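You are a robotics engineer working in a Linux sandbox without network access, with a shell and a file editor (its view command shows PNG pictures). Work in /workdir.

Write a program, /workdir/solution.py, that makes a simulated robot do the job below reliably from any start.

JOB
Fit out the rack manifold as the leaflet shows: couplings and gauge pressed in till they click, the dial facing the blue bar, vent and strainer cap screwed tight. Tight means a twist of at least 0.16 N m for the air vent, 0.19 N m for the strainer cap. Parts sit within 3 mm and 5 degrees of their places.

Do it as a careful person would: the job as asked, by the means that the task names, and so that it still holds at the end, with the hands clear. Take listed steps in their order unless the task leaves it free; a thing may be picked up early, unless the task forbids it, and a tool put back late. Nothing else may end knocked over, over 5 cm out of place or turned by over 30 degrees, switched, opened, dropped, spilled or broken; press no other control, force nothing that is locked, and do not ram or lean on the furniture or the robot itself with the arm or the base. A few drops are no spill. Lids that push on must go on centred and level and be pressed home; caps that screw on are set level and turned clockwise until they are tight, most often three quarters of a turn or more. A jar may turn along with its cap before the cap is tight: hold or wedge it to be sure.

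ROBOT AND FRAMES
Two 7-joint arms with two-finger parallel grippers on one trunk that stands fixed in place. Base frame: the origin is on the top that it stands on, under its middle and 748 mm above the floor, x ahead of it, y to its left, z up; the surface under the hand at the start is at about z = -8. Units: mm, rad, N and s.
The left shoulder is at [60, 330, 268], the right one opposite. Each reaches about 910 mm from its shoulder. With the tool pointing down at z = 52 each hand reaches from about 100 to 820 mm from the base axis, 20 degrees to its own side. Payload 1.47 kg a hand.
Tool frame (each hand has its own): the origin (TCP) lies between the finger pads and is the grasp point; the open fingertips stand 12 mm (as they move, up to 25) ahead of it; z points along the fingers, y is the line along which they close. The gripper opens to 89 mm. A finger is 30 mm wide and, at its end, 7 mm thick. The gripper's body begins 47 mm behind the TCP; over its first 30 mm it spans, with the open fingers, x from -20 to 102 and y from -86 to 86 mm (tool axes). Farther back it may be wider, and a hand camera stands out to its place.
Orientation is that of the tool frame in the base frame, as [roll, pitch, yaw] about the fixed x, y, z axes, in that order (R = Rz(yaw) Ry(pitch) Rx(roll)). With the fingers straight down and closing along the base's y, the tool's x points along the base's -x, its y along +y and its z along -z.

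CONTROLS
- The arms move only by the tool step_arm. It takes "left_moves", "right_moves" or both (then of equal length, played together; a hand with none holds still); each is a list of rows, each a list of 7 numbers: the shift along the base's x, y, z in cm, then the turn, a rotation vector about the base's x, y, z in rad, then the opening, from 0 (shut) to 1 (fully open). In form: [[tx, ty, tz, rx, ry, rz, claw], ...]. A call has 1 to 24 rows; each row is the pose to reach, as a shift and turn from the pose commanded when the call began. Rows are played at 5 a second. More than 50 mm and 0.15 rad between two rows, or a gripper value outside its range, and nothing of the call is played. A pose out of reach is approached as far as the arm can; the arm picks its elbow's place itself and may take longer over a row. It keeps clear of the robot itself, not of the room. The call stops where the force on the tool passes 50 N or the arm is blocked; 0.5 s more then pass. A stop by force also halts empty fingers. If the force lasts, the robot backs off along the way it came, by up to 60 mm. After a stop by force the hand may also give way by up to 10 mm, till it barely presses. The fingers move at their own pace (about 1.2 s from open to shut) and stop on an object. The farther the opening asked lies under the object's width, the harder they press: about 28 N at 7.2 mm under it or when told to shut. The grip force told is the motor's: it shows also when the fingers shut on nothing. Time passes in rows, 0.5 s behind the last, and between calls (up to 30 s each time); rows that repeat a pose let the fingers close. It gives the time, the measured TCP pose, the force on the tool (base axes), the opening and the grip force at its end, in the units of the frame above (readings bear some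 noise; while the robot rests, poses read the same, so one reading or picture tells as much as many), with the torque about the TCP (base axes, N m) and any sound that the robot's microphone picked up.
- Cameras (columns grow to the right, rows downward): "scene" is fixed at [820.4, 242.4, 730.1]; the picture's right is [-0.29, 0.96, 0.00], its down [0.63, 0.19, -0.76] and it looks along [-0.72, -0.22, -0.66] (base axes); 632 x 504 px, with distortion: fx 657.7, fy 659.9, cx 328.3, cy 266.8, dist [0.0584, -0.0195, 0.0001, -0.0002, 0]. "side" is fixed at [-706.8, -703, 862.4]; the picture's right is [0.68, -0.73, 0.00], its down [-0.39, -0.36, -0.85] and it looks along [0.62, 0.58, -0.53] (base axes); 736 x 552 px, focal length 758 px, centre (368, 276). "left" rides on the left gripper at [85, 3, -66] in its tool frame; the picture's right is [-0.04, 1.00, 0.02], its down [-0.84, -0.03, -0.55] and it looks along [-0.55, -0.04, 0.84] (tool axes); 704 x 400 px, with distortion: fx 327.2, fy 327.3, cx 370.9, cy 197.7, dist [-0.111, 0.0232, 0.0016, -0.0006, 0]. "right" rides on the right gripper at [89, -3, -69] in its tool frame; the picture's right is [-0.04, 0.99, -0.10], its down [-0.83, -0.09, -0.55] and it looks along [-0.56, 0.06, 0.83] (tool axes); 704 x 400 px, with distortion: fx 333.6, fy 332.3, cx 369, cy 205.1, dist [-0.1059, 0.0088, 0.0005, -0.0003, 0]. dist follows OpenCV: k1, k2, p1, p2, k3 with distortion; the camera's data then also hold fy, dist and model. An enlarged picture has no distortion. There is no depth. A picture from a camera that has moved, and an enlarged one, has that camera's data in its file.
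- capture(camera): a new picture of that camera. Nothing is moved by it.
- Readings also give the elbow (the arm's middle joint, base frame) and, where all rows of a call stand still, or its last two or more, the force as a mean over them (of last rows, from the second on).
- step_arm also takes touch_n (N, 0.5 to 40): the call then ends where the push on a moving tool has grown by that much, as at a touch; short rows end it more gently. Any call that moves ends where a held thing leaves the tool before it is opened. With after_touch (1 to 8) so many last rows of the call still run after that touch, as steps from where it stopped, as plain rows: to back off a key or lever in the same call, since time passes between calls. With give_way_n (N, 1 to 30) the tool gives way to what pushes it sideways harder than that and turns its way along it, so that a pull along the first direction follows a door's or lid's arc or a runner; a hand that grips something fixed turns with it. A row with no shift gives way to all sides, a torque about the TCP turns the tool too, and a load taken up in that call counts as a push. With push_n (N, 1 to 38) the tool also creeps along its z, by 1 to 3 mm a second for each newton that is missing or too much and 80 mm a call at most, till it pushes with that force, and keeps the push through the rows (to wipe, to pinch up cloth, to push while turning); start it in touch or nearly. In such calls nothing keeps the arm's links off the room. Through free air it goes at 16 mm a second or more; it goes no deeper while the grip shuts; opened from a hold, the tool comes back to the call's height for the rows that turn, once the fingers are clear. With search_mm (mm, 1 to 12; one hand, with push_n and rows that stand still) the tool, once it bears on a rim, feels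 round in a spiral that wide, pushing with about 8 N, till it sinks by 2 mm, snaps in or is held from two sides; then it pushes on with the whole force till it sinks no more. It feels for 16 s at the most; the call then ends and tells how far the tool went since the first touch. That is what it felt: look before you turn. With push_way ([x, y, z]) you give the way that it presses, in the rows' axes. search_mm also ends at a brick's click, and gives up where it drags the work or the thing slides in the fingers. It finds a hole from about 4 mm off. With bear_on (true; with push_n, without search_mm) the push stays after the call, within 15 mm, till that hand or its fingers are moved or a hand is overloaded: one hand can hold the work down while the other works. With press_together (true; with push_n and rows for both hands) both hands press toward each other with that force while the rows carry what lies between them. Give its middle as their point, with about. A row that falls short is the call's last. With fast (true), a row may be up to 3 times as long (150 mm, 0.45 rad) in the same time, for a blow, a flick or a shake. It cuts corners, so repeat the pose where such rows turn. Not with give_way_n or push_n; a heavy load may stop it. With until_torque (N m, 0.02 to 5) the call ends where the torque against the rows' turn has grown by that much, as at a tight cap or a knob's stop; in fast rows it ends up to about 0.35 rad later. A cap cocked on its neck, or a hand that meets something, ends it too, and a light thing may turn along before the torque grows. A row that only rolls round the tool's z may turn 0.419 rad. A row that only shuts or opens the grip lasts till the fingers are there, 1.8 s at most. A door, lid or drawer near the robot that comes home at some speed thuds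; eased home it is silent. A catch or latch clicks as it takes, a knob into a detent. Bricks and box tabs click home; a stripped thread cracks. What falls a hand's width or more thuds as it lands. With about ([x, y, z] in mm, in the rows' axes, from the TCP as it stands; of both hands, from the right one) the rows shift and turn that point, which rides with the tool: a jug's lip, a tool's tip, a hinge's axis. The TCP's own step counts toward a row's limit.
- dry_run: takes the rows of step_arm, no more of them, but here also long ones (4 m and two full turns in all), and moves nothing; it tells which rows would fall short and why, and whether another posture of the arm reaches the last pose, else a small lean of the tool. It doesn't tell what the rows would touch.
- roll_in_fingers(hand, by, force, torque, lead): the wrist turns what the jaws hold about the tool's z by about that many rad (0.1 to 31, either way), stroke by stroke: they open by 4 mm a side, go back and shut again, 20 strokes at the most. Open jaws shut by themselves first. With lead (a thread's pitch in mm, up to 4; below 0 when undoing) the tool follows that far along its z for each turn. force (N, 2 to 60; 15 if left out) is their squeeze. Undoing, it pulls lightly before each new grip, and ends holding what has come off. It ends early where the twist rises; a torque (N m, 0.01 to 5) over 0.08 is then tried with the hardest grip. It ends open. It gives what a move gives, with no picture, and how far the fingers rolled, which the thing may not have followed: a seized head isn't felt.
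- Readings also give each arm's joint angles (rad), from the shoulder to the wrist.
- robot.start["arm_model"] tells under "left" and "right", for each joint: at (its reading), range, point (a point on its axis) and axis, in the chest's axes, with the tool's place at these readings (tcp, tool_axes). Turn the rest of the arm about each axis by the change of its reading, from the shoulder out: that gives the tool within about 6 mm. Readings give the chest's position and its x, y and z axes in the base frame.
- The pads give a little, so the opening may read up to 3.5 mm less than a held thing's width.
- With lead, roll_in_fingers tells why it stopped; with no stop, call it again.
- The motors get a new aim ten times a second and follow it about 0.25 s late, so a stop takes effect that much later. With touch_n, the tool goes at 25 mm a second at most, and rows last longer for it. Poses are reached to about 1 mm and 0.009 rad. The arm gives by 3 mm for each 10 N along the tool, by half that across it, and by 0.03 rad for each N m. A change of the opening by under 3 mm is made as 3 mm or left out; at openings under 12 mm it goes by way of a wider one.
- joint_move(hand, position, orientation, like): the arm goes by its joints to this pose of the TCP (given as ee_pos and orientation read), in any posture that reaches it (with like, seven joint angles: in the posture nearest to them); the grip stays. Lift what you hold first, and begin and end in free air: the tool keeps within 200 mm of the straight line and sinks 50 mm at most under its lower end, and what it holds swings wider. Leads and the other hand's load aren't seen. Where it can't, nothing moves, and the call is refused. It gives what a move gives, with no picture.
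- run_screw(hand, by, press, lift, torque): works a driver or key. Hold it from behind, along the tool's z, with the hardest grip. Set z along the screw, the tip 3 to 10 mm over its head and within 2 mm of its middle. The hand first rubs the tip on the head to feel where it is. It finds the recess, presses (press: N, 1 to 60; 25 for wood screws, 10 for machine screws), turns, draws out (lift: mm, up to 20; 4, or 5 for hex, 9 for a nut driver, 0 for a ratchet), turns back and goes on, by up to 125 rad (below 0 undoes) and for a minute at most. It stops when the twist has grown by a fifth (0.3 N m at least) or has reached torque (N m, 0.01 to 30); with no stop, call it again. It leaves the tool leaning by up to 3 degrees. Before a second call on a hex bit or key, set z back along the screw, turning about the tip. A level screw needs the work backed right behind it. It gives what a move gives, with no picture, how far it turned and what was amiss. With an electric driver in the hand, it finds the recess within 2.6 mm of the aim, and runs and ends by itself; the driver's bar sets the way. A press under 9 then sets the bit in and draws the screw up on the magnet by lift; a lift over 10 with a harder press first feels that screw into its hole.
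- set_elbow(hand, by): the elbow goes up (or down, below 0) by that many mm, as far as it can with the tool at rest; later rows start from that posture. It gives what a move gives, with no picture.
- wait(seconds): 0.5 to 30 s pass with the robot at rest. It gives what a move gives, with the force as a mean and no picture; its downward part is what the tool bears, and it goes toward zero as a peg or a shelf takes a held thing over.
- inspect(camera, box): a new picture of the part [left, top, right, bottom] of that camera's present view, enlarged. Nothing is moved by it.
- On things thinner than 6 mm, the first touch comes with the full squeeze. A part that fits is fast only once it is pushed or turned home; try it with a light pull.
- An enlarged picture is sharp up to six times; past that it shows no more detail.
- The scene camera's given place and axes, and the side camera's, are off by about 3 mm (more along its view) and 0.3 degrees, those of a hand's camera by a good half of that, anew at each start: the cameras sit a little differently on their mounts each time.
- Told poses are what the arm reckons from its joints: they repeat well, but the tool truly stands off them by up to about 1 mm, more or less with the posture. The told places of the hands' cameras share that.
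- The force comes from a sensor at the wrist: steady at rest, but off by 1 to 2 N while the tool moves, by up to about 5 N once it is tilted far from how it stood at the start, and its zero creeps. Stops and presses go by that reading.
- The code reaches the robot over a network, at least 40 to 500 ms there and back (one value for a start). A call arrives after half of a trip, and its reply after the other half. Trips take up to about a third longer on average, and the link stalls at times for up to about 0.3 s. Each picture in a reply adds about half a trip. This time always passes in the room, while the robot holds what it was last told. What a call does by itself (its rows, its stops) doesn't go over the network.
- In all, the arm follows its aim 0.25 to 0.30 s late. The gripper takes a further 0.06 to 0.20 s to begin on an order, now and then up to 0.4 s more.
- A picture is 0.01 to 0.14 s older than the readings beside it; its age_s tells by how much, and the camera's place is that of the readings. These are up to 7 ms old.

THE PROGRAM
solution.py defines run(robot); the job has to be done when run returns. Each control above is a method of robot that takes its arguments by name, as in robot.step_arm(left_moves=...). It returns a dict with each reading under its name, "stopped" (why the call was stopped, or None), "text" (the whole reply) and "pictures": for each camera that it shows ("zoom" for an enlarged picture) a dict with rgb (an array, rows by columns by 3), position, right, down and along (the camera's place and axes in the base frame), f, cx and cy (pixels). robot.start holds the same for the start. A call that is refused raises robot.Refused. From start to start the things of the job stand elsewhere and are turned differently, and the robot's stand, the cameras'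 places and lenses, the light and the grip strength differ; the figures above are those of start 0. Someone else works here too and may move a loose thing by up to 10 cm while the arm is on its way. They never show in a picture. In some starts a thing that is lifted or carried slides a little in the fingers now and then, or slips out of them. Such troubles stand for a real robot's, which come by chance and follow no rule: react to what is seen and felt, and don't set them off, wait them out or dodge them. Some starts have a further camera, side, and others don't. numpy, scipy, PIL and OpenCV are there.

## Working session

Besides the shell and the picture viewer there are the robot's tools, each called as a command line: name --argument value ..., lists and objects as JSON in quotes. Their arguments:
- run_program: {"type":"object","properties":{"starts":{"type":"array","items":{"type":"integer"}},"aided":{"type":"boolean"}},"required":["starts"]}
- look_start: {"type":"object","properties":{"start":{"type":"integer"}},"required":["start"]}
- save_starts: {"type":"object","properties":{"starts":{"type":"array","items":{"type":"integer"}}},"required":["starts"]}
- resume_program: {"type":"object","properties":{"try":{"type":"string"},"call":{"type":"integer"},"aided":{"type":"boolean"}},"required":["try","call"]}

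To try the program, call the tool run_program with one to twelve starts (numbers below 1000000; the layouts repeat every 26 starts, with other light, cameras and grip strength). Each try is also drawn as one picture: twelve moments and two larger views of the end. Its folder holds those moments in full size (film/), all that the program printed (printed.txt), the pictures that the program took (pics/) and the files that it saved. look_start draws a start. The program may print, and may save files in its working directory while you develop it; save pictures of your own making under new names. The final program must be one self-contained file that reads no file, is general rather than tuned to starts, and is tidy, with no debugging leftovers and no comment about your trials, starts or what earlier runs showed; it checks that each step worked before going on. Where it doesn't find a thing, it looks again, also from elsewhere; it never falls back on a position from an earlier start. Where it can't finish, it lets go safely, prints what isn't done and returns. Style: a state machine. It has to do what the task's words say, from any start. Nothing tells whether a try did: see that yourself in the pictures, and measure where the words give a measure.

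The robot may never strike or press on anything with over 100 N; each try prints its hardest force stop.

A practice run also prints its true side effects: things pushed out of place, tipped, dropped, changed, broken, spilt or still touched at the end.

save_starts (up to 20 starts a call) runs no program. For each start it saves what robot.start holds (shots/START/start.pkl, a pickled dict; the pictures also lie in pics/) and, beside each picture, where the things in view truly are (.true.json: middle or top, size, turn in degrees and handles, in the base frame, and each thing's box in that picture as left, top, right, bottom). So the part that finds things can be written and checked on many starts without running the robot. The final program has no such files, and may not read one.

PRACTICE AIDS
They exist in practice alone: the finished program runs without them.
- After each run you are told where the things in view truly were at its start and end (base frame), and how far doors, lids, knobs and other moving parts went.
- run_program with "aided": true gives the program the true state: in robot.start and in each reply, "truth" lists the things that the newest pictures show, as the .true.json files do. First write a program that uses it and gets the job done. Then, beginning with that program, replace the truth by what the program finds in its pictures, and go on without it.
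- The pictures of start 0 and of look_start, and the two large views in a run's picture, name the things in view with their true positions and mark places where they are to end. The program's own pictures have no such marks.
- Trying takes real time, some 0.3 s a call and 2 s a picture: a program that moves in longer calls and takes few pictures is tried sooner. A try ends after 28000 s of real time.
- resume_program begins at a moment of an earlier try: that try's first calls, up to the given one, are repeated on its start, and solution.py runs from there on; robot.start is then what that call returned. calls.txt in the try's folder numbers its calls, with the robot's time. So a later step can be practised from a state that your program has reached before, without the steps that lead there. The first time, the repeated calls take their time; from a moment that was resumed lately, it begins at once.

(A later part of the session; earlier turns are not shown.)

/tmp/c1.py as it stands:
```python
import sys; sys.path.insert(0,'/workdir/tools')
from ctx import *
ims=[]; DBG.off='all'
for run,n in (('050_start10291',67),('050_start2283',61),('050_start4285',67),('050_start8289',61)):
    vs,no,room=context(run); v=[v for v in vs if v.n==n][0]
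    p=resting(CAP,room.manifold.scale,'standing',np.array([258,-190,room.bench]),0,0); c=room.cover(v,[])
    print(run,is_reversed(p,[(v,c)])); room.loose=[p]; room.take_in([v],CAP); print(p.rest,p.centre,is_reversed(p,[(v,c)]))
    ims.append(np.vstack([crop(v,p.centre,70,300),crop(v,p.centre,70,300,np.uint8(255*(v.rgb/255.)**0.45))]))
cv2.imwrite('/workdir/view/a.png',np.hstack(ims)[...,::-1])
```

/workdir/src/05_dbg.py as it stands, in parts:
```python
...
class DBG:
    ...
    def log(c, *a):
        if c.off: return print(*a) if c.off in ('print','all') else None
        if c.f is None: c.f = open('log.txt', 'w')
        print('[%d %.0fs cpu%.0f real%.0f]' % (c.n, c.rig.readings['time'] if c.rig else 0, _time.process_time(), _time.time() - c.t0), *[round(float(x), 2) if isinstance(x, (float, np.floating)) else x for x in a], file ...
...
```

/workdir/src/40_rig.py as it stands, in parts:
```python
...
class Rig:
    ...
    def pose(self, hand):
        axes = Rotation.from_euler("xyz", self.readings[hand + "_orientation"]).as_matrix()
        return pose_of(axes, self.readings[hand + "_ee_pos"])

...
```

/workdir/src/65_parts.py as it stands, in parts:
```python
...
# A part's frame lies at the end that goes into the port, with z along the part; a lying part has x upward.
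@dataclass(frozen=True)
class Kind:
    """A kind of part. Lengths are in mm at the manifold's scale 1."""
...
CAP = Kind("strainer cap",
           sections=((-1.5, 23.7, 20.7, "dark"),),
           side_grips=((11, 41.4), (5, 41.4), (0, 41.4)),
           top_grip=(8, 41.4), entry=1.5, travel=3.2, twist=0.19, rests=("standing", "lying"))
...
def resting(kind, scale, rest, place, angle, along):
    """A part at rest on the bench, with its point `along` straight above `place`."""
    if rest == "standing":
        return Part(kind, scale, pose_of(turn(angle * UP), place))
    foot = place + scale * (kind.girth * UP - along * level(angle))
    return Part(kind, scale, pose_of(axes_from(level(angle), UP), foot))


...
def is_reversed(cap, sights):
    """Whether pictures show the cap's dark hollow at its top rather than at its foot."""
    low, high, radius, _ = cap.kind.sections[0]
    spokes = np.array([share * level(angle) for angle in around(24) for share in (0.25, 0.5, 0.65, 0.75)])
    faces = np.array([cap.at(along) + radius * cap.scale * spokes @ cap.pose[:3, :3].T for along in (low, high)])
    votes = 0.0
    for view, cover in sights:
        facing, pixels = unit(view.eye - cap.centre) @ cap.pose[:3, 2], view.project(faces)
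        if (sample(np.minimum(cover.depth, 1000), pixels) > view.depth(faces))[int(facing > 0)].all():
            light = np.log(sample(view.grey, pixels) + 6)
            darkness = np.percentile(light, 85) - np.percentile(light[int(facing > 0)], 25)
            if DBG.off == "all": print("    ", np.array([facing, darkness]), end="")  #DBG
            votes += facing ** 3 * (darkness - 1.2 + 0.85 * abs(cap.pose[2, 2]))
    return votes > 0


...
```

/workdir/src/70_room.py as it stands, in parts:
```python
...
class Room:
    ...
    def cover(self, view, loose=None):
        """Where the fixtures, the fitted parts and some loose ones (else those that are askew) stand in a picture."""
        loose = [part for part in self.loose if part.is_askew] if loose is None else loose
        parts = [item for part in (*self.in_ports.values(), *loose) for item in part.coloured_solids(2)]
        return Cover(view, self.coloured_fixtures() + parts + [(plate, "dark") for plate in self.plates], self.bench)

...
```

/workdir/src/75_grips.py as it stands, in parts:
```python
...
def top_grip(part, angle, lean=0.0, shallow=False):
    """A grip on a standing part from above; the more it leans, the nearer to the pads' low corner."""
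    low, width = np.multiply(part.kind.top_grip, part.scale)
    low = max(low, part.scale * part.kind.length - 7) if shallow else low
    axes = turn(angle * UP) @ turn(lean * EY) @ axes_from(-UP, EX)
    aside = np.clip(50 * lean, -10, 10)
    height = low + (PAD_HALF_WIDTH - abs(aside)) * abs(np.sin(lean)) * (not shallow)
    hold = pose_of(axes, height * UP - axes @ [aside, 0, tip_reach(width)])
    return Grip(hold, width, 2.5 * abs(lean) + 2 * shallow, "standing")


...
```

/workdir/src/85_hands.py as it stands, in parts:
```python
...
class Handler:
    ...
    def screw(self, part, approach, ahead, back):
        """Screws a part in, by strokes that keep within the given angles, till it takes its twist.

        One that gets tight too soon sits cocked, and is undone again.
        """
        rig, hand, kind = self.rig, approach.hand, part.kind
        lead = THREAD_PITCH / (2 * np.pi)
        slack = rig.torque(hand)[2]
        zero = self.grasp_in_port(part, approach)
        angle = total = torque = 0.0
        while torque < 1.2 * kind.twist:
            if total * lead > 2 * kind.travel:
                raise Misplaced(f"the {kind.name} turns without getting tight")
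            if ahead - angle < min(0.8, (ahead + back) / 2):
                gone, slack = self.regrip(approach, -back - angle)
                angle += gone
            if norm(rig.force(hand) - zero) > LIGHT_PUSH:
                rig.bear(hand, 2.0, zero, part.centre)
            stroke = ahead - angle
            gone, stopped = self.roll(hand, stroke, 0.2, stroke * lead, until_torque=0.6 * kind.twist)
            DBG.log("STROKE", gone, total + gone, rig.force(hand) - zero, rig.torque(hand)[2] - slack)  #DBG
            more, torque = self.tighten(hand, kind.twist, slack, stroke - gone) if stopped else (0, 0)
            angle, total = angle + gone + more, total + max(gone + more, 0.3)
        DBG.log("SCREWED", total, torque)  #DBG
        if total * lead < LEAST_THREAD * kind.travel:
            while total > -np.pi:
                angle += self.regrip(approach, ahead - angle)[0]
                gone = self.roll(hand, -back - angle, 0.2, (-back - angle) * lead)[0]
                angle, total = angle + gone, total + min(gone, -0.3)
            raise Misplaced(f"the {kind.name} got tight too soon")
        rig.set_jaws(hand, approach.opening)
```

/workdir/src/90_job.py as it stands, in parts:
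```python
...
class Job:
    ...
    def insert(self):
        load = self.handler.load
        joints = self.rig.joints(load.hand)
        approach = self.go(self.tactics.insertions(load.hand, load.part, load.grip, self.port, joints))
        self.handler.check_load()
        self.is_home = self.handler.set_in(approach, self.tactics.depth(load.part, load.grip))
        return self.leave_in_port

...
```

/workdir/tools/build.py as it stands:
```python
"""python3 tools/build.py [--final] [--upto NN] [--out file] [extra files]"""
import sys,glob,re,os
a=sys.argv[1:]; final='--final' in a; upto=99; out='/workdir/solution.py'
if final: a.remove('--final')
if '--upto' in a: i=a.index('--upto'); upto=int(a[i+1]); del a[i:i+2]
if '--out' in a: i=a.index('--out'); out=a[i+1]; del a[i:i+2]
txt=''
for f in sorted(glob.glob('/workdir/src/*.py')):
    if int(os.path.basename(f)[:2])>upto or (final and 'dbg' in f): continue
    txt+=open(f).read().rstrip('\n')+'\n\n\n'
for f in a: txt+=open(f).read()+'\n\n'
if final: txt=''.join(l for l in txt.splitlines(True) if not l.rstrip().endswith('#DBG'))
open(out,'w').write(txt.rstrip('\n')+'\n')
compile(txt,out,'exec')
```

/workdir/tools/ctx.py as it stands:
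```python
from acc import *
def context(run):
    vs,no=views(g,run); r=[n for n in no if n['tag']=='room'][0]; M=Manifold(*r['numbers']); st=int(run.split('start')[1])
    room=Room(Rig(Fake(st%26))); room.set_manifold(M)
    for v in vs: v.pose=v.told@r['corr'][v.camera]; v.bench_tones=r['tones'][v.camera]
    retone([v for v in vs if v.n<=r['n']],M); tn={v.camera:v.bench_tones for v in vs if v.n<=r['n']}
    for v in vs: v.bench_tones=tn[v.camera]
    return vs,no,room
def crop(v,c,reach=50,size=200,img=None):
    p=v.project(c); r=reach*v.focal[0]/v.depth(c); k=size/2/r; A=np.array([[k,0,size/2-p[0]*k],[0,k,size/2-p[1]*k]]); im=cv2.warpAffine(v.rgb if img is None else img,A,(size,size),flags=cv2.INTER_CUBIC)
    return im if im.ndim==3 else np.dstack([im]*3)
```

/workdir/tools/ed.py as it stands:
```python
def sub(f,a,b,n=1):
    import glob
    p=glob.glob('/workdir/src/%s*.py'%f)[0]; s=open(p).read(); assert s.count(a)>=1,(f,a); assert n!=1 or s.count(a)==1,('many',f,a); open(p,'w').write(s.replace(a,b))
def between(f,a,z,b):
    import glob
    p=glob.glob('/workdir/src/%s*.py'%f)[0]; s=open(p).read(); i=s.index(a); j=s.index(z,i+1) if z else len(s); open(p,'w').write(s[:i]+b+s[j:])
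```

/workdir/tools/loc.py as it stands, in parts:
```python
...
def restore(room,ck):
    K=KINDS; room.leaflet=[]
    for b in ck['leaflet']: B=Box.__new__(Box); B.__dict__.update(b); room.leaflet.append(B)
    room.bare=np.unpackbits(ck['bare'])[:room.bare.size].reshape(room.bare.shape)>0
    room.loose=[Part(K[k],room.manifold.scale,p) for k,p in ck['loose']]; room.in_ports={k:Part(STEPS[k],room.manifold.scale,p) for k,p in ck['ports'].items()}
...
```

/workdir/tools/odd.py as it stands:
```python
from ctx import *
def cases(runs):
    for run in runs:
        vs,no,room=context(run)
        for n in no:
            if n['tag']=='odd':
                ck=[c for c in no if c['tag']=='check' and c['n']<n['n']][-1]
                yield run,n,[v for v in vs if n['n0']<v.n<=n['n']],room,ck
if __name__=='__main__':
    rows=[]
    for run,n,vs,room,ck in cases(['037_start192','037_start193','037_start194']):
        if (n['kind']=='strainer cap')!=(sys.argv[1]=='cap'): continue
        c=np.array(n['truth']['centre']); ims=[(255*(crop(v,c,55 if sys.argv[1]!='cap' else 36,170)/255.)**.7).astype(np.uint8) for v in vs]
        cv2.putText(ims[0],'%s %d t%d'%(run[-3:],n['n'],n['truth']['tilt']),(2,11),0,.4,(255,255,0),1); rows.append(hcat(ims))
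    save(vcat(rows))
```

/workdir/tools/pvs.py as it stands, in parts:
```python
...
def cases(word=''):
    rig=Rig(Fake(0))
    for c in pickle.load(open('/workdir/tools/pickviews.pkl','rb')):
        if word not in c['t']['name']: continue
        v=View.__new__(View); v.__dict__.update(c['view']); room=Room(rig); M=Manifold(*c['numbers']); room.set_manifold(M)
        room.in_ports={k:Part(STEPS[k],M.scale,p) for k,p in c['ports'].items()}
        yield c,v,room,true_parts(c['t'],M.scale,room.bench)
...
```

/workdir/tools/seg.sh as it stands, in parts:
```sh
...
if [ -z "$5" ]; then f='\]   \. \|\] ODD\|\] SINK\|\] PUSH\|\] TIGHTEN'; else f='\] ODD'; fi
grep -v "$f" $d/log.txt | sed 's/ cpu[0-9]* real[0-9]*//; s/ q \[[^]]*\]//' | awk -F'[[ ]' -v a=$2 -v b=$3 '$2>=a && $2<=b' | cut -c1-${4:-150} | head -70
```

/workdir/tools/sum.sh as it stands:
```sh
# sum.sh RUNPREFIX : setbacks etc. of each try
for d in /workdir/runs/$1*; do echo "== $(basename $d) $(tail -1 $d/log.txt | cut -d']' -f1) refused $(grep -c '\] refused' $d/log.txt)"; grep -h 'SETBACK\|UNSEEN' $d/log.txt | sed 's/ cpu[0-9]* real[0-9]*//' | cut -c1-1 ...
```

```bash
cd /workdir && cat > /tmp/c2.py <<'E'
import sys; sys.path.insert(0,'/workdir/tools')
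from loc import *
from ctx import crop
rows=[]
for run,n,vs,room,ck in cases(['037_start192','037_start193','037_start194']):
    t=n['truth']
    if t['name']!='strainer cap': continue
    print(run,n['n'],t['tilt'],t['centre'])
    if t['tilt']<160: continue
    restore(room,ck); c=np.array(t['centre']); p=resting(CAP,room.manifold.scale,'standing',np.r_[c[:2],c[2]-12.5],0,0)
    DBG.off='all'
    for v in vs: print(is_reversed(p,[(v,room.cover(v,[]))]),end='')
    print(); DBG.off=True
    rows.append(np.hstack([crop(v,p.centre,45,180,np.uint8(255*(v.rgb/255.)**0.5)) for v in (vs*2)[:5]]))
cv2.imwrite('/workdir/view/a.png',np.vstack(rows)[...,::-1])
E
rm -f view/*; python3 /tmp/c2.py
```

```text
037_start192 282 180 [157.0, -220.0, 6.0]
     [1.   0.57]True     [0.86 1.32]True     [0.86 1.27]True     [0.86 1.1 ]True     [0.85 0.95]True
037_start192 312 90 [173.0, -219.0, 15.0]
037_start192 462 90 [176.0, -221.0, 14.0]
037_start192 494 0 [187.0, -313.0, 6.0]
037_start193 89 90 [336.0, -793.0, 21.0]
037_start193 142 90 [336.0, -792.0, 21.0]
037_start193 281 90 [336.0, -791.0, 20.0]
037_start194 110 0 [435.0, -248.0, 5.0]
037_start194 244 178 [331.0, -159.0, 54.0]
     [1.   0.53]True     [0.86 1.3 ]True     [0.86 1.58]True     [0.86 1.19]True     [0.86 1.06]True
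```

View /workdir/view/a.png

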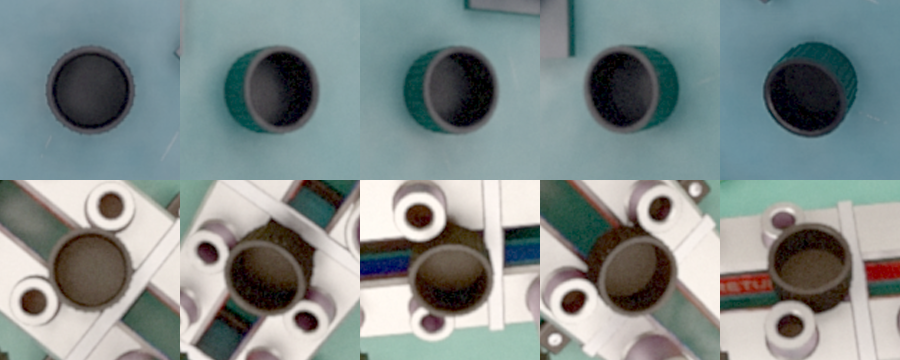

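```bash
cd /workdir && cat > /tmp/c3.py <<'E'
import sys,re,io,contextlib; sys.path.insert(0,'/workdir/tools')
from ctx import *
out=[]
for d in sorted(glob.glob('/workdir/runs/04[4-9]_*')+glob.glob('/workdir/runs/050_*')):
    run=os.path.basename(d); L=open(d+'/log.txt').read()
    ms=re.findall(r'\[(\d+) [^\]]*\] (TRUE|STRAY) strainer cap \[(.*?)\]',L)
    if not ms: continue
    try: vs,no,room=context(run)
    except Exception as e: print(run,e); continue
    for n,tag,c in ms:
        c=np.array(c.split(),float)
        for v in [v for v in vs if v.n<=int(n)][-(1 if tag=='TRUE' else 5):]:
            p=resting(CAP,room.manifold.scale,'standing',np.r_[c[:2],room.bench],0,0); DBG.off='all'; s=io.StringIO()
            with contextlib.redirect_stdout(s): is_reversed(p,[(v,room.cover(v,[]))])
            DBG.off=True
            if s.getvalue().strip(): out.append([*map(float,s.getvalue().strip(' []').split()),int(run.split('start')[1])])
out=np.array(out); print(len(out))
for lo,hi in ((0,.8),(.8,.88),(.88,.94),(.94,.985),(.985,1.01)):
    o=out[(out[:,0]>=lo)&(out[:,0]<hi)]
    if len(o): print(lo,hi,len(o),np.percentile(o[:,1],[50,90,100]),o[o[:,1].argmax()])
E
timeout 550 python3 /tmp/c3.py
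```

```text
Traceback (most recent call last):
  File "/tmp/c3.py", line 5, in <module>
    run=os.path.basename(d); L=open(d+'/log.txt').read()
        ^^
NameError: name 'os' is not defined. Did you forget to import 'os'?
```

```bash
cd /workdir && sed -i '1s/import sys,/import os,sys,/' /tmp/c3.py && timeout 570 python3 /tmp/c3.py
```

```text
98
0 0.8 8 [0.12 0.26 0.27] [  0.69   0.27 279.  ]
0.8 0.88 35 [0.1  0.25 0.32] [   0.83    0.32 2283.  ]
0.88 0.94 42 [0.15 0.23 0.29] [   0.92    0.29 3284.  ]
0.94 0.985 6 [0.29 0.3  0.3 ] [  0.98   0.3  239.  ]
0.985 1.01 7 [0.09 0.15 0.2 ] [   1.     0.2 2283. ]
```

```bash
cd /workdir && python3 - <<'E'
import sys; sys.path.insert(0,'tools')
from ed import *
sub('65','''            votes += facing ** 3 * (darkness - 1.2 + 0.85 * abs(cap.pose[2, 2]))
''','''            # The hollow looks darker from a slant, and even a plain face is dark where it stands on edge.
            limit = np.interp(abs(cap.pose[2, 2]), [0, 1], [1.2, 0.38 + 0.6 * np.sqrt(max(1 - facing ** 2, 0))])
            votes += facing ** 3 * (darkness - limit)
''')
E
python3 /tmp/c2.py | grep True; python3 /tmp/c1.py | grep 050_; python3 tools/lint.py; python3 tools/build.py && cp -r src bak/src_051; python3 -c "print([ (n,n%26) for n in range(20016,20028)])"
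```

```text
     [1.   0.57]True     [0.86 1.32]True     [0.86 1.27]True     [0.86 1.1 ]True     [0.85 0.95]True
     [1.   0.53]True     [0.86 1.3 ]True     [0.86 1.58]True     [0.86 1.19]True     [0.86 1.06]True
     [0.92 0.48]050_start10291 False
     [0.92 0.41]050_start2283 False
     [0.91 0.43]050_start4285 False
     [0.91 0.41]050_start8289 False
2867 lines
[(20016, 22), (20017, 23), (20018, 24), (20019, 25), (20020, 0), (20021, 1), (20022, 2), (20023, 3), (20024, 4), (20025, 5), (20026, 6), (20027, 7)]
```

run_program --starts '[20016,20017,20018,20019,20020,20021,20022,20023,20024,20025,20026,20027]'

```text
start 20016: the program ran to its end; ended at 1422 s after 623 calls; force stops 2, the hardest at 50 N; side effects: none; picture: runs/051_start20016/film.png
truly, at the start (base frame, mm): mesh strainer middle [162.0, -595.0, 22.0], turned -172.0 degrees; blue port coupling middle [154.0, 67.0, 9.0], turned -32.0 degrees; blue port coupling middle [194.0, -276.0, 9.0], turned -77.0 degrees; blue port coupling middle [387.0, -56.0, 9.0], turned -100.0 degrees; red port coupling middle [28.0, -161.0, 9.0], turned 148.0 degrees; red port coupling middle [216.0, 179.0, 9.0], turned -140.0 degrees; red port coupling middle [421.0, 41.0, 9.0], turned -122.0 degrees; strainer cap middle [173.0, -470.0, 10.0], turned 108.0 degrees; air vent middle [460.0, -535.0, 11.0], turned 103.0 degrees; push-in gauge middle [367.0, -469.0, 8.0], turned -94.0 degrees; manifold leaflet middle [580.0, -201.0, 139.0], turned -101.0 degrees
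truly, at the end (base frame, mm): mesh strainer middle [250.0, -302.0, 72.0], turned -43.0 degrees; blue port coupling middle [264.0, -179.0, 78.0], turned 59.0 degrees; blue port coupling middle [257.0, -231.0, 77.0], turned 174.0 degrees; blue port coupling middle [270.0, -126.0, 77.0], turned 63.0 degrees; red port coupling middle [326.0, -186.0, 77.0], turned -164.0 degrees; red port coupling middle [320.0, -238.0, 77.0], turned 17.0 degrees; red port coupling middle [332.0, -134.0, 77.0], turned 39.0 degrees; strainer cap middle [249.0, -302.0, 90.0], turned -91.0 degrees; air vent middle [241.0, -373.0, 79.0], turned -156.0 degrees; push-in gauge middle [308.0, -347.0, 89.0], turned -96.0 degrees

start 20017: the program ran to its end; ended at 1390 s after 637 calls; force stops 0; side effects: none; picture: runs/051_start20017/film.png
truly, at the start (base frame, mm): mesh strainer middle [200.0, -514.0, 18.0], turned 42.0 degrees; blue port coupling middle [335.0, 0.0, 5.0], turned 1.0 degrees; blue port coupling middle [415.0, 137.0, 5.0], turned 157.0 degrees; blue port coupling middle [208.0, -149.0, 5.0], turned -95.0 degrees; red port coupling middle [185.0, 244.0, 5.0], turned -77.0 degrees; red port coupling middle [458.0, 32.0, 5.0], turned -53.0 degrees; red port coupling middle [157.0, 73.0, 5.0], turned -164.0 degrees; strainer cap middle [460.0, -441.0, 6.0], turned 100.0 degrees; air vent middle [397.0, -287.0, 7.0], turned -130.0 degrees; push-in gauge middle [350.0, -604.0, 4.0], turned -11.0 degrees; manifold leaflet middle [623.0, -285.0, 124.0], turned -89.0 degrees
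truly, at the end (base frame, mm): blue port coupling middle [295.0, -169.0, 71.0], turned 155.0 degrees; blue port coupling middle [296.0, -67.0, 71.0], turned -158.0 degrees; blue port coupling middle [296.0, -118.0, 71.0], turned -117.0 degrees; red port coupling middle [356.0, -169.0, 71.0], turned -172.0 degrees; red port coupling middle [357.0, -67.0, 71.0], turned 68.0 degrees; red port coupling middle [357.0, -118.0, 71.0], turned 88.0 degrees; strainer cap middle [295.0, -238.0, 84.0], turned -96.0 degrees; air vent middle [295.0, -308.0, 73.0], turned 19.0 degrees; push-in gauge middle [357.0, -276.0, 83.0], turned -90.0 degrees

start 20018: the program ran to its end; ended at 1230 s after 593 calls; force stops 1, the hardest at 50 N; side effects: none; picture: runs/051_start20018/film.png
truly, at the start (base frame, mm): mesh strainer middle [368.0, -75.0, 18.0], turned 142.0 degrees; blue port coupling middle [218.0, -28.0, 5.0], turned 8.0 degrees; blue port coupling middle [159.0, -106.0, 5.0], turned -59.0 degrees; blue port coupling middle [26.0, 124.0, 5.0], turned -86.0 degrees; red port coupling middle [322.0, -331.0, 5.0], turned 82.0 degrees; red port coupling middle [180.0, 168.0, 5.0], turned 131.0 degrees; red port coupling middle [78.0, -108.0, 5.0], turned 12.0 degrees; strainer cap middle [280.0, 61.0, 6.0], turned -101.0 degrees; air vent middle [523.0, -279.0, 7.0], turned -62.0 degrees; push-in gauge middle [186.0, -213.0, 4.0], turned 115.0 degrees; manifold leaflet middle [557.0, 7.0, 123.0], turned -54.0 degrees
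truly, at the end (base frame, mm): mesh strainer middle [338.0, -250.0, 69.0], turned 135.0 degrees; blue port coupling middle [292.0, -192.0, 75.0], turned 51.0 degrees; blue port coupling middle [258.0, -149.0, 75.0], turned -73.0 degrees; blue port coupling middle [225.0, -108.0, 75.0], turned 129.0 degrees; red port coupling middle [342.0, -151.0, 75.0], turned -73.0 degrees; red port coupling middle [275.0, -67.0, 75.0], turned -7.0 degrees; red port coupling middle [309.0, -109.0, 75.0], turned 16.0 degrees; strainer cap middle [338.0, -250.0, 88.0], turned 145.0 degrees; air vent middle [384.0, -307.0, 77.0], turned 92.0 degrees; push-in gauge middle [413.0, -240.0, 87.0], turned -51.0 degrees

start 20019: the program ran to its end; ended at 1230 s after 568 calls; force stops 1, the hardest at 50 N; side effects: none; picture: runs/051_start20019/film.png
truly, at the start (base frame, mm): mesh strainer middle [416.0, -531.0, 20.0], turned 156.0 degrees; blue port coupling middle [197.0, -56.0, 7.0], turned 43.0 degrees; blue port coupling middle [264.0, -401.0, 7.0], turned 123.0 degrees; blue port coupling middle [119.0, -23.0, 7.0], turned 67.0 degrees; red port coupling middle [415.0, 278.0, 7.0], turned -62.0 degrees; red port coupling middle [164.0, -130.0, 7.0], turned 169.0 degrees; red port coupling middle [423.0, 156.0, 7.0], turned 76.0 degrees; strainer cap middle [124.0, 91.0, 8.0], turned 91.0 degrees; air vent middle [416.0, -347.0, 9.0], turned 161.0 degrees; push-in gauge middle [185.0, -265.0, 6.0], turned 171.0 degrees; manifold leaflet middle [568.0, -198.0, 121.0], turned -86.0 degrees
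truly, at the end (base frame, mm): blue port coupling middle [283.0, -40.0, 77.0], turned -151.0 degrees; blue port coupling middle [294.0, -147.0, 77.0], turned -62.0 degrees; blue port coupling middle [289.0, -94.0, 76.0], turned -151.0 degrees; red port coupling middle [358.0, -141.0, 76.0], turned -173.0 degrees; red port coupling middle [353.0, -87.0, 76.0], turned -178.0 degrees; red port coupling middle [347.0, -34.0, 76.0], turned 32.0 degrees; strainer cap middle [302.0, -220.0, 90.0], turned -144.0 degrees; air vent middle [310.0, -293.0, 79.0], turned 92.0 degrees; push-in gauge middle [371.0, -252.0, 89.0], turned -83.0 degrees

start 20020: the program ran to its end; ended at 1727 s after 772 calls; force stops 0; side effects: none; picture: runs/051_start20020/film.png
truly, at the start (base frame, mm): mesh strainer middle [165.0, -204.0, 16.0], turned 114.0 degrees; blue port coupling middle [120.0, 71.0, 3.0], turned 153.0 degrees; blue port coupling middle [263.0, 164.0, 3.0], turned 79.0 degrees; blue port coupling middle [106.0, -14.0, 3.0], turned 46.0 degrees; red port coupling middle [318.0, 253.0, 3.0], turned 46.0 degrees; red port coupling middle [269.0, 379.0, 3.0], turned 96.0 degrees; red port coupling middle [39.0, 236.0, 3.0], turned 109.0 degrees; strainer cap middle [97.0, -213.0, 4.0], turned -113.0 degrees; air vent middle [200.0, -343.0, 5.0], turned -55.0 degrees; push-in gauge middle [62.0, -134.0, 2.0], turned -7.0 degrees; manifold leaflet middle [481.0, -8.0, 128.0], turned -95.0 degrees; thread tape roll middle [577.0, 299.0, -1.0], turned -106.0 degrees; parts carton middle [515.0, 495.0, 39.0], turned -54.0 degrees
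truly, at the end (base frame, mm): mesh strainer middle [199.0, -157.0, 64.0], turned 119.0 degrees; blue port coupling middle [193.0, -88.0, 69.0], turned 22.0 degrees; blue port coupling middle [188.0, -37.0, 70.0], turned -138.0 degrees; blue port coupling middle [183.0, 13.0, 69.0], turned -142.0 degrees; red port coupling middle [249.0, -31.0, 69.0], turned -50.0 degrees; red port coupling middle [244.0, 19.0, 69.0], turned 92.0 degrees; red port coupling middle [254.0, -82.0, 69.0], turned 125.0 degrees; strainer cap middle [200.0, -157.0, 82.0], turned 45.0 degrees; air vent middle [206.0, -226.0, 71.0], turned 4.0 degrees; push-in gauge middle [265.0, -188.0, 81.0], turned -85.0 degrees

start 20021: the program ran to its end; ended at 1492 s after 701 calls; force stops 0; side effects: none; picture: runs/051_start20021/film.png
truly, at the start (base frame, mm): mesh strainer middle [248.0, -501.0, 15.0], turned -40.0 degrees; blue port coupling middle [149.0, -299.0, 2.0], turned 89.0 degrees; blue port coupling middle [397.0, -302.0, 2.0], turned -132.0 degrees; blue port coupling middle [400.0, -367.0, 2.0], turned 173.0 degrees; red port coupling middle [425.0, -152.0, 2.0], turned 101.0 degrees; red port coupling middle [314.0, -147.0, 2.0], turned -95.0 degrees; red port coupling middle [199.0, 97.0, 2.0], turned -6.0 degrees; strainer cap middle [178.0, -546.0, 3.0], turned -36.0 degrees; air vent middle [432.0, -569.0, 4.0], turned -6.0 degrees; push-in gauge middle [119.0, -449.0, 1.0], turned 126.0 degrees; thread tape roll middle [630.0, 26.0, -1.0], turned 108.0 degrees; manifold leaflet middle [564.0, -286.0, 114.0], turned -99.0 degrees
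truly, at the end (base frame, mm): mesh strainer middle [264.0, -372.0, 63.0], turned 38.0 degrees; blue port coupling middle [269.0, -302.0, 68.0], turned -33.0 degrees; blue port coupling middle [277.0, -200.0, 68.0], turned 55.0 degrees; blue port coupling middle [273.0, -251.0, 68.0], turned 167.0 degrees; red port coupling middle [338.0, -205.0, 68.0], turned 45.0 degrees; red port coupling middle [330.0, -307.0, 69.0], turned -30.0 degrees; red port coupling middle [334.0, -255.0, 69.0], turned -58.0 degrees; strainer cap middle [264.0, -372.0, 81.0], turned 124.0 degrees; air vent middle [258.0, -441.0, 70.0], turned 173.0 degrees; push-in gauge middle [323.0, -414.0, 80.0], turned -95.0 degrees

start 20022: the program ran to its end; ended at 1023 s after 470 calls; force stops 0; side effects: none; picture: runs/051_start20022/film.png
truly, at the start (base frame, mm): mesh strainer middle [214.0, -336.0, 23.0], turned -82.0 degrees; blue port coupling middle [180.0, -13.0, 10.0], turned 120.0 degrees; blue port coupling middle [379.0, -28.0, 10.0], turned 130.0 degrees; blue port coupling middle [425.0, -174.0, 10.0], turned -139.0 degrees; red port coupling middle [182.0, -232.0, 10.0], turned -58.0 degrees; red port coupling middle [435.0, -100.0, 10.0], turned -122.0 degrees; red port coupling middle [449.0, -332.0, 10.0], turned -53.0 degrees; strainer cap middle [262.0, -576.0, 11.0], turned 56.0 degrees; air vent middle [312.0, -681.0, 12.0], turned 170.0 degrees; push-in gauge middle [429.0, -657.0, 9.0], turned 78.0 degrees; manifold leaflet middle [594.0, -234.0, 134.0], turned -85.0 degrees; parts carton middle [583.0, 253.0, 41.0], turned -88.0 degrees
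truly, at the end (base frame, mm): mesh strainer middle [302.0, -316.0, 71.0], turned -77.0 degrees; blue port coupling middle [291.0, -145.0, 76.0], turned 180.0 degrees; blue port coupling middle [297.0, -247.0, 76.0], turned 166.0 degrees; blue port coupling middle [294.0, -196.0, 76.0], turned 161.0 degrees; red port coupling middle [352.0, -141.0, 76.0], turned -176.0 degrees; red port coupling middle [359.0, -243.0, 76.0], turned -175.0 degrees; red port coupling middle [355.0, -192.0, 76.0], turned 180.0 degrees; strainer cap middle [303.0, -316.0, 89.0], turned 106.0 degrees; air vent middle [308.0, -386.0, 78.0], turned 140.0 degrees; push-in gauge middle [367.0, -349.0, 88.0], turned -86.0 degrees

start 20023: the program ran to its end; ended at 1220 s after 593 calls; force stops 0; side effects: none; picture: runs/051_start20023/film.png
truly, at the start (base frame, mm): mesh strainer middle [388.0, -427.0, 18.0], turned -28.0 degrees; blue port coupling middle [430.0, -33.0, 5.0], turned -51.0 degrees; blue port coupling middle [366.0, -345.0, 5.0], turned -110.0 degrees; blue port coupling middle [106.0, -199.0, 5.0], turned 61.0 degrees; red port coupling middle [302.0, -112.0, 5.0], turned 25.0 degrees; red port coupling middle [489.0, -177.0, 5.0], turned 44.0 degrees; red port coupling middle [179.0, 59.0, 5.0], turned -142.0 degrees; strainer cap middle [156.0, -434.0, 6.0], turned 127.0 degrees; air vent middle [57.0, -547.0, 7.0], turned 69.0 degrees; push-in gauge middle [153.0, -649.0, 4.0], turned -79.0 degrees; thread tape roll middle [650.0, 40.0, 2.0], turned -125.0 degrees; parts carton middle [637.0, 188.0, 36.0], turned -139.0 degrees
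truly, at the end (base frame, mm): mesh strainer middle [227.0, -358.0, 66.0], turned -79.0 degrees; blue port coupling middle [240.0, -238.0, 71.0], turned 85.0 degrees; blue port coupling middle [246.0, -187.0, 71.0], turned 62.0 degrees; blue port coupling middle [235.0, -289.0, 71.0], turned -35.0 degrees; red port coupling middle [296.0, -296.0, 71.0], turned -30.0 degrees; red port coupling middle [307.0, -194.0, 72.0], turned 17.0 degrees; red port coupling middle [301.0, -245.0, 72.0], turned -29.0 degrees; strainer cap middle [227.0, -358.0, 84.0], turned -156.0 degrees; air vent middle [219.0, -428.0, 73.0], turned 88.0 degrees; push-in gauge middle [284.0, -402.0, 83.0], turned -96.0 degrees

start 20024: the program ran to its end; ended at 1140 s after 555 calls; force stops 1, the hardest at 50 N; side effects: none; picture: runs/051_start20024/film.png
truly, at the start (base frame, mm): mesh strainer middle [191.0, -48.0, 15.0], turned -98.0 degrees; blue port coupling middle [171.0, 164.0, 2.0], turned -173.0 degrees; blue port coupling middle [416.0, -10.0, 2.0], turned 157.0 degrees; blue port coupling middle [96.0, -111.0, 2.0], turned 36.0 degrees; red port coupling middle [422.0, -141.0, 2.0], turned 160.0 degrees; red port coupling middle [504.0, 142.0, 2.0], turned 99.0 degrees; red port coupling middle [136.0, -245.0, 2.0], turned 163.0 degrees; strainer cap middle [174.0, -588.0, 3.0], turned -108.0 degrees; air vent middle [63.0, -226.0, 4.0], turned -133.0 degrees; push-in gauge middle [323.0, -465.0, 30.0], turned 102.0 degrees; manifold leaflet middle [575.0, -264.0, 127.0], turned -101.0 degrees
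truly, at the end (base frame, mm): mesh strainer middle [237.0, -274.0, 64.0], turned -105.0 degrees; blue port coupling middle [253.0, -152.0, 70.0], turned 82.0 degrees; blue port coupling middle [246.0, -203.0, 69.0], turned 172.0 degrees; blue port coupling middle [259.0, -100.0, 69.0], turned -164.0 degrees; red port coupling middle [315.0, -159.0, 70.0], turned 173.0 degrees; red port coupling middle [321.0, -108.0, 70.0], turned 37.0 degrees; red port coupling middle [308.0, -211.0, 69.0], turned 160.0 degrees; strainer cap middle [238.0, -274.0, 82.0], turned 54.0 degrees; air vent middle [229.0, -344.0, 71.0], turned -177.0 degrees; push-in gauge middle [296.0, -319.0, 81.0], turned -97.0 degrees

start 20025: the program ran to its end; ended at 1221 s after 595 calls; force stops 1, the hardest at 50 N; side effects: none; picture: runs/051_start20025/film.png
truly, at the start (base frame, mm): mesh strainer middle [261.0, -516.0, 15.0], turned -140.0 degrees; blue port coupling middle [416.0, -174.0, 2.0], turned 127.0 degrees; blue port coupling middle [411.0, -112.0, 2.0], turned 173.0 degrees; blue port coupling middle [170.0, -270.0, 2.0], turned 11.0 degrees; red port coupling middle [167.0, 27.0, 2.0], turned 88.0 degrees; red port coupling middle [436.0, -344.0, 2.0], turned 35.0 degrees; red port coupling middle [252.0, -155.0, 2.0], turned -131.0 degrees; strainer cap middle [190.0, -447.0, 3.0], turned 72.0 degrees; air vent middle [239.0, -605.0, 4.0], turned 37.0 degrees; push-in gauge middle [171.0, -386.0, 2.0], turned -112.0 degrees; thread tape roll middle [708.0, 62.0, -1.0], turned -121.0 degrees; parts carton middle [641.0, 229.0, 35.0], turned -39.0 degrees
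truly, at the end (base frame, mm): mesh strainer middle [306.0, -364.0, 65.0], turned -117.0 degrees; blue port coupling middle [305.0, -240.0, 71.0], turned -44.0 degrees; blue port coupling middle [305.0, -188.0, 70.0], turned 176.0 degrees; blue port coupling middle [306.0, -293.0, 70.0], turned -12.0 degrees; red port coupling middle [367.0, -187.0, 70.0], turned 46.0 degrees; red port coupling middle [368.0, -239.0, 70.0], turned -39.0 degrees; red port coupling middle [369.0, -292.0, 70.0], turned 173.0 degrees; strainer cap middle [307.0, -364.0, 83.0], turned 114.0 degrees; air vent middle [308.0, -436.0, 72.0], turned -61.0 degrees; push-in gauge middle [371.0, -402.0, 82.0], turned -90.0 degrees

start 20026: the program ran to its end; ended at 1166 s after 523 calls; force stops 1, the hardest at 50 N; side effects: none; picture: runs/051_start20026/film.png
truly, at the start (base frame, mm): mesh strainer middle [334.0, -57.0, 18.0], turned -132.0 degrees; blue port coupling middle [606.0, 111.0, 4.0], turned 4.0 degrees; blue port coupling middle [585.0, 214.0, 4.0], turned 148.0 degrees; blue port coupling middle [429.0, 101.0, 4.0], turned 26.0 degrees; red port coupling middle [750.0, -104.0, 4.0], turned -15.0 degrees; red port coupling middle [869.0, 115.0, 4.0], turned -79.0 degrees; red port coupling middle [770.0, 123.0, 4.0], turned 119.0 degrees; strainer cap middle [316.0, 82.0, 5.0], turned -46.0 degrees; air vent middle [552.0, -109.0, 7.0], turned -76.0 degrees; push-in gauge middle [315.0, 198.0, 4.0], turned -115.0 degrees; manifold leaflet middle [582.0, -261.0, 117.0], turned 178.0 degrees
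truly, at the end (base frame, mm): blue port coupling middle [586.0, 18.0, 72.0], turned 95.0 degrees; blue port coupling middle [638.0, 16.0, 71.0], turned 64.0 degrees; blue port coupling middle [534.0, 20.0, 72.0], turned 87.0 degrees; red port coupling middle [636.0, -46.0, 72.0], turned -136.0 degrees; red port coupling middle [532.0, -43.0, 71.0], turned -174.0 degrees; red port coupling middle [584.0, -44.0, 71.0], turned 66.0 degrees; strainer cap middle [464.0, 22.0, 84.0], turned -112.0 degrees; air vent middle [394.0, 24.0, 74.0], turned 126.0 degrees; push-in gauge middle [424.0, -39.0, 83.0], turned 178.0 degrees

start 20027: the program ran to its end; ended at 1428 s after 688 calls; force stops 0; side effects: none; picture: runs/051_start20027/film.png
truly, at the start (base frame, mm): mesh strainer middle [584.0, -295.0, 20.0], turned -136.0 degrees; blue port coupling middle [121.0, -13.0, 7.0], turned -143.0 degrees; blue port coupling middle [213.0, 109.0, 7.0], turned -1.0 degrees; blue port coupling middle [319.0, -29.0, 7.0], turned 12.0 degrees; red port coupling middle [146.0, 180.0, 7.0], turned 116.0 degrees; red port coupling middle [265.0, 48.0, 7.0], turned -55.0 degrees; red port coupling middle [157.0, -203.0, 7.0], turned 45.0 degrees; strainer cap middle [365.0, -426.0, 7.0], turned 55.0 degrees; air vent middle [220.0, -288.0, 9.0], turned -62.0 degrees; push-in gauge middle [320.0, -292.0, 6.0], turned -166.0 degrees; manifold leaflet middle [529.0, -38.0, 124.0], turned -56.0 degrees
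truly, at the end (base frame, mm): mesh strainer middle [291.0, -180.0, 68.0], turned -98.0 degrees; blue port coupling middle [246.0, -126.0, 73.0], turned -153.0 degrees; blue port coupling middle [181.0, -47.0, 73.0], turned 129.0 degrees; blue port coupling middle [214.0, -87.0, 73.0], turned -88.0 degrees; red port coupling middle [261.0, -48.0, 73.0], turned -28.0 degrees; red port coupling middle [228.0, -9.0, 73.0], turned 84.0 degrees; red port coupling middle [294.0, -87.0, 73.0], turned -153.0 degrees; strainer cap middle [291.0, -180.0, 85.0], turned 23.0 degrees; air vent middle [335.0, -233.0, 75.0], turned 135.0 degrees; push-in gauge middle [362.0, -169.0, 85.0], turned -51.0 degrees
```

```bash
cd /workdir; sh tools/sum.sh 051 | cut -c1-100; cat runs/051*/printed.txt | head; grep -h 'SCREWED' runs/049*/log.txt runs/05[01]*/log.txt | awk '{print $(NF-1), $NF}' | paste - - | python3 -c "
import sys,numpy as np
a=np.loadtxt(sys.stdin); print(len(a)); print(a.min(0), np.median(a,0), a.max(0))"
```

```text
== 051_start20016 [621 1422s cpu141 real1550 refused 2
[275 604s] SETBACK Misplaced the right jaws read 11 mm instead of 23 mm
== 051_start20017 [635 1390s cpu187 real1568 refused 2
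[146 330s] SETBACK Setback the right arm was stopped: stopped (right hand): the held thing left the 
[265 571s] SETBACK Setback the left arm was stopped: stopped (left hand): the held thing left the to
[374 782s] SETBACK Misplaced the left jaws read 0 mm instead of 9 mm
[408 859s] SETBACK Setback the strainer has moved
== 051_start20018 [592 1230s cpu168 real1474 refused 1
[274 523s] UNSEEN
== 051_start20019 [568 1230s cpu121 real1415 refused 0
[279 577s] UNSEEN
== 051_start20020 [771 1727s cpu229 real1851 refused 1
[184 394s] SETBACK Setback the right arm was stopped: stopped (right hand): the held thing left the 
[217 484s] SETBACK Setback the right arm was stopped on its way
== 051_start20021 [700 1492s cpu246 real1703 refused 1
[382 749s] SETBACK Misplaced the right jaws read 0 mm instead of 9 mm
[561 1151s] SETBACK Setback the right arm was stopped on its way
== 051_start20022 [470 1023s cpu106 real1207 refused 0
== 051_start20023 [592 1220s cpu112 real1372 refused 1
== 051_start20024 [555 1140s cpu120 real1308 refused 0
== 051_start20025 [595 1221s cpu125 real1405 refused 0
== 051_start20026 [522 1166s cpu124 real1399 refused 1
== 051_start20027 [687 1428s cpu136 real1569 refused 1
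36
[15.37  0.24 20.66  0.2 ] [21.915  0.3   24.105  0.255] [22.95  0.34 29.65  0.3 ]
```

```bash
cd /workdir && for n in 20017 20021; do grep -h 'SETBACK.*\(9 mm\|strainer has\)\|PLAN strainer \[\|STRAY strainer \[\|TRUE strainer \[' runs/051_start$n/log.txt | sed 's/ cpu[0-9]* real[0-9]*//' | cut -c1-110; done; for f in $(grep -l 'SCREWED [0-9.]* 0.2[012]\?$' runs/04[89]*/log.txt runs/05*/log.txt); do echo == $f; grep 'STROKE\|TIGHTEN\|SCREWED' $f | tail -12 | sed 's/ [0-9]*s cpu[0-9]* real[0-9]*//' | tr '\n' ';'; echo; done
```

```text
[366 764s] PLAN strainer [ 199.81 -513.17   18.01] standing left strainer cost 4.97 z [-0.27 -0.66 -0.7 ] x [ 
[370 772s] TRUE strainer [ 201.02 -511.48   18.01]
[374 782s] SETBACK Misplaced the left jaws read 0 mm instead of 9 mm
[405 840s] STRAY strainer [ 202.49 -519.79    5.54] [-0.    0.01 -1.  ] False [0.89] 12.47
[405 840s] PLAN strainer [ 202.56 -520.06   18.01] standing right strainer cost 4.93 z [ 0.  0. -1.] x [ 0.92 
[408 859s] TRUE strainer [ 202.11 -520.06   18.01]
[408 859s] SETBACK Setback the strainer has moved
[409 862s] PLAN strainer [ 202.11 -520.06   18.01] standing right strainer cost 4.85 z [ 0.  0. -1.] x [-1.  0
[411 865s] TRUE strainer [ 202.18 -520.31   18.01]
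[370 724s] PLAN strainer [ 247.67 -501.04   14.75] standing right strainer cost 3.65 z [ 0.    0.72 -0.7 ] x [
[378 740s] TRUE strainer [ 248.17 -503.6    14.75]
[382 749s] SETBACK Misplaced the right jaws read 0 mm instead of 9 mm
[398 775s] STRAY strainer [ 245.51 -497.56    3.05] [ 0.01 -0.   -1.  ] False [0.92] 11.67
[398 775s] PLAN strainer [ 245.33 -497.63   14.72] standing right strainer cost 4.78 z [-0.18 -0.44 -0.88] x [
[400 794s] TRUE strainer [ 244.7  -499.23   14.72]
== runs/048_start259/log.txt
[421] TIGHTEN 0.35 0.31;[421] SCREWED 22.02 0.31;[465] STROKE 2.2 2.2 [ 1.4 -2.   3. ] 0.04;[469] STROKE 4.39 6.6 [-1.4 -1.9  0.1] 0.0;[474] STROKE 4.4 11.0 [-0.5 -2.2  0.1] 0.02;[478] STROKE 4.4 15.4 [-0.7 -2.6  0.1] 0.02;[483] STROKE 4.41 19.81 [-0.8 -2.1 -0.3] 0.0;[488] STROKE 4.4 24.21 [-1.7 -1.5  2.2] -0.03;[492] STROKE 4.24 28.45 [ 0.  -0.1  0.6] -0.14;[493] TIGHTEN 0.08 0.17;[494] TIGHTEN 0.16 0.21;[494] SCREWED 28.61 0.21;
== runs/050_start10291/log.txt
[486] TIGHTEN 0.14 0.25;[487] TIGHTEN 0.2 0.34;[487] SCREWED 22.04 0.34;[526] STROKE 2.2 2.2 [2.4 2.7 1.4] 0.02;[530] STROKE 4.39 6.59 [3.8 2.7 0.3] 0.02;[534] STROKE 4.4 10.99 [3.8 2.9 0.2] 0.01;[539] STROKE 4.41 15.4 [3.1 2.7 0.2] 0.02;[544] STROKE 4.4 19.81 [3.4 2.6 0.4] 0.02;[548] STROKE 4.2 24.01 [-0.9 -0.4  1. ] -0.13;[549] TIGHTEN 0.08 0.15;[550] TIGHTEN 0.16 0.2;[550] SCREWED 24.17 0.2;
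```

```bash
cd /workdir && grep -ho "'heard': '[^']*'" runs/*/log.txt | sort | uniq -c | sort -rn | head; for f in runs/04[2-9]*/log.txt runs/05*/log.txt; do grep 'STROKE\|TIGHTEN\|SCREWED' $f | awk -v f=$f '{ if ($5=="STROKE" && p=="TIGHTEN") print f, pl, "->", $0; if ($5=="SCREWED" && flag) {print "   ", $0; flag=0}; if ($5=="STROKE" && p=="TIGHTEN") flag=1; p=$5; pl=$6" "$7 }'; done | sed 's/ [0-9]*s cpu[0-9]* real[0-9]*//' | cut -c1-140
```

```text
    709 'heard': 'snap'
     23 'heard': 'thud'
      2 'heard': 'thud, thud'
runs/043_start226/log.txt 0.08 0.15 -> [669] STROKE 0.03 28.61 [-0.3  1.   0. ] -0.23
    [670] SCREWED 28.88 0.28
runs/045_start252/log.txt 0.08 0.17 -> [648] STROKE 0.03 28.57 [ 0.8 -1.   0. ] -0.15
    [652] SCREWED 28.84 0.29
runs/045_start254/log.txt 0.08 0.18 -> [450] STROKE 0.02 19.81 [-0.4  0.9  0.4] -0.23
    [452] SCREWED 20.09 0.29
```

```bash
cd /workdir && python3 - <<'E'
import sys; sys.path.insert(0,'tools')
from ed import *
sub('75','    aside = np.clip(50 * lean, -10, 10)\n','    aside = np.sign(lean) * np.interp(abs(lean), [0, 0.2, 0.5, 0.8], [0, 10, 10, 14])\n')
sub('85','''        angle = total = torque = 0.0
        while torque < 1.2 * kind.twist:
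''','''        angle, total, torques = 0.0, 0.0, []
        while not is_tight(kind, torques):
''')
sub('85','''            angle, total = angle + gone + more, total + max(gone + more, 0.3)
''','''            angle, total = angle + gone + more, total + max(gone + more, 0.3)
            torques.append(torque)
''')
sub('85','''@dataclass
class Load:''','''def is_tight(kind, torques):
    """Whether a screwed part has borne much more than its twist once, or clearly more twice."""
    shares = np.array(torques) / kind.twist
    return (shares > 1.4).any() or (shares > 1.2).sum() > 1


@dataclass
class Load:''')
E
python3 tools/lint.py; python3 tools/build.py && cp -r src bak/src_052
```

```text
2874 lines
```

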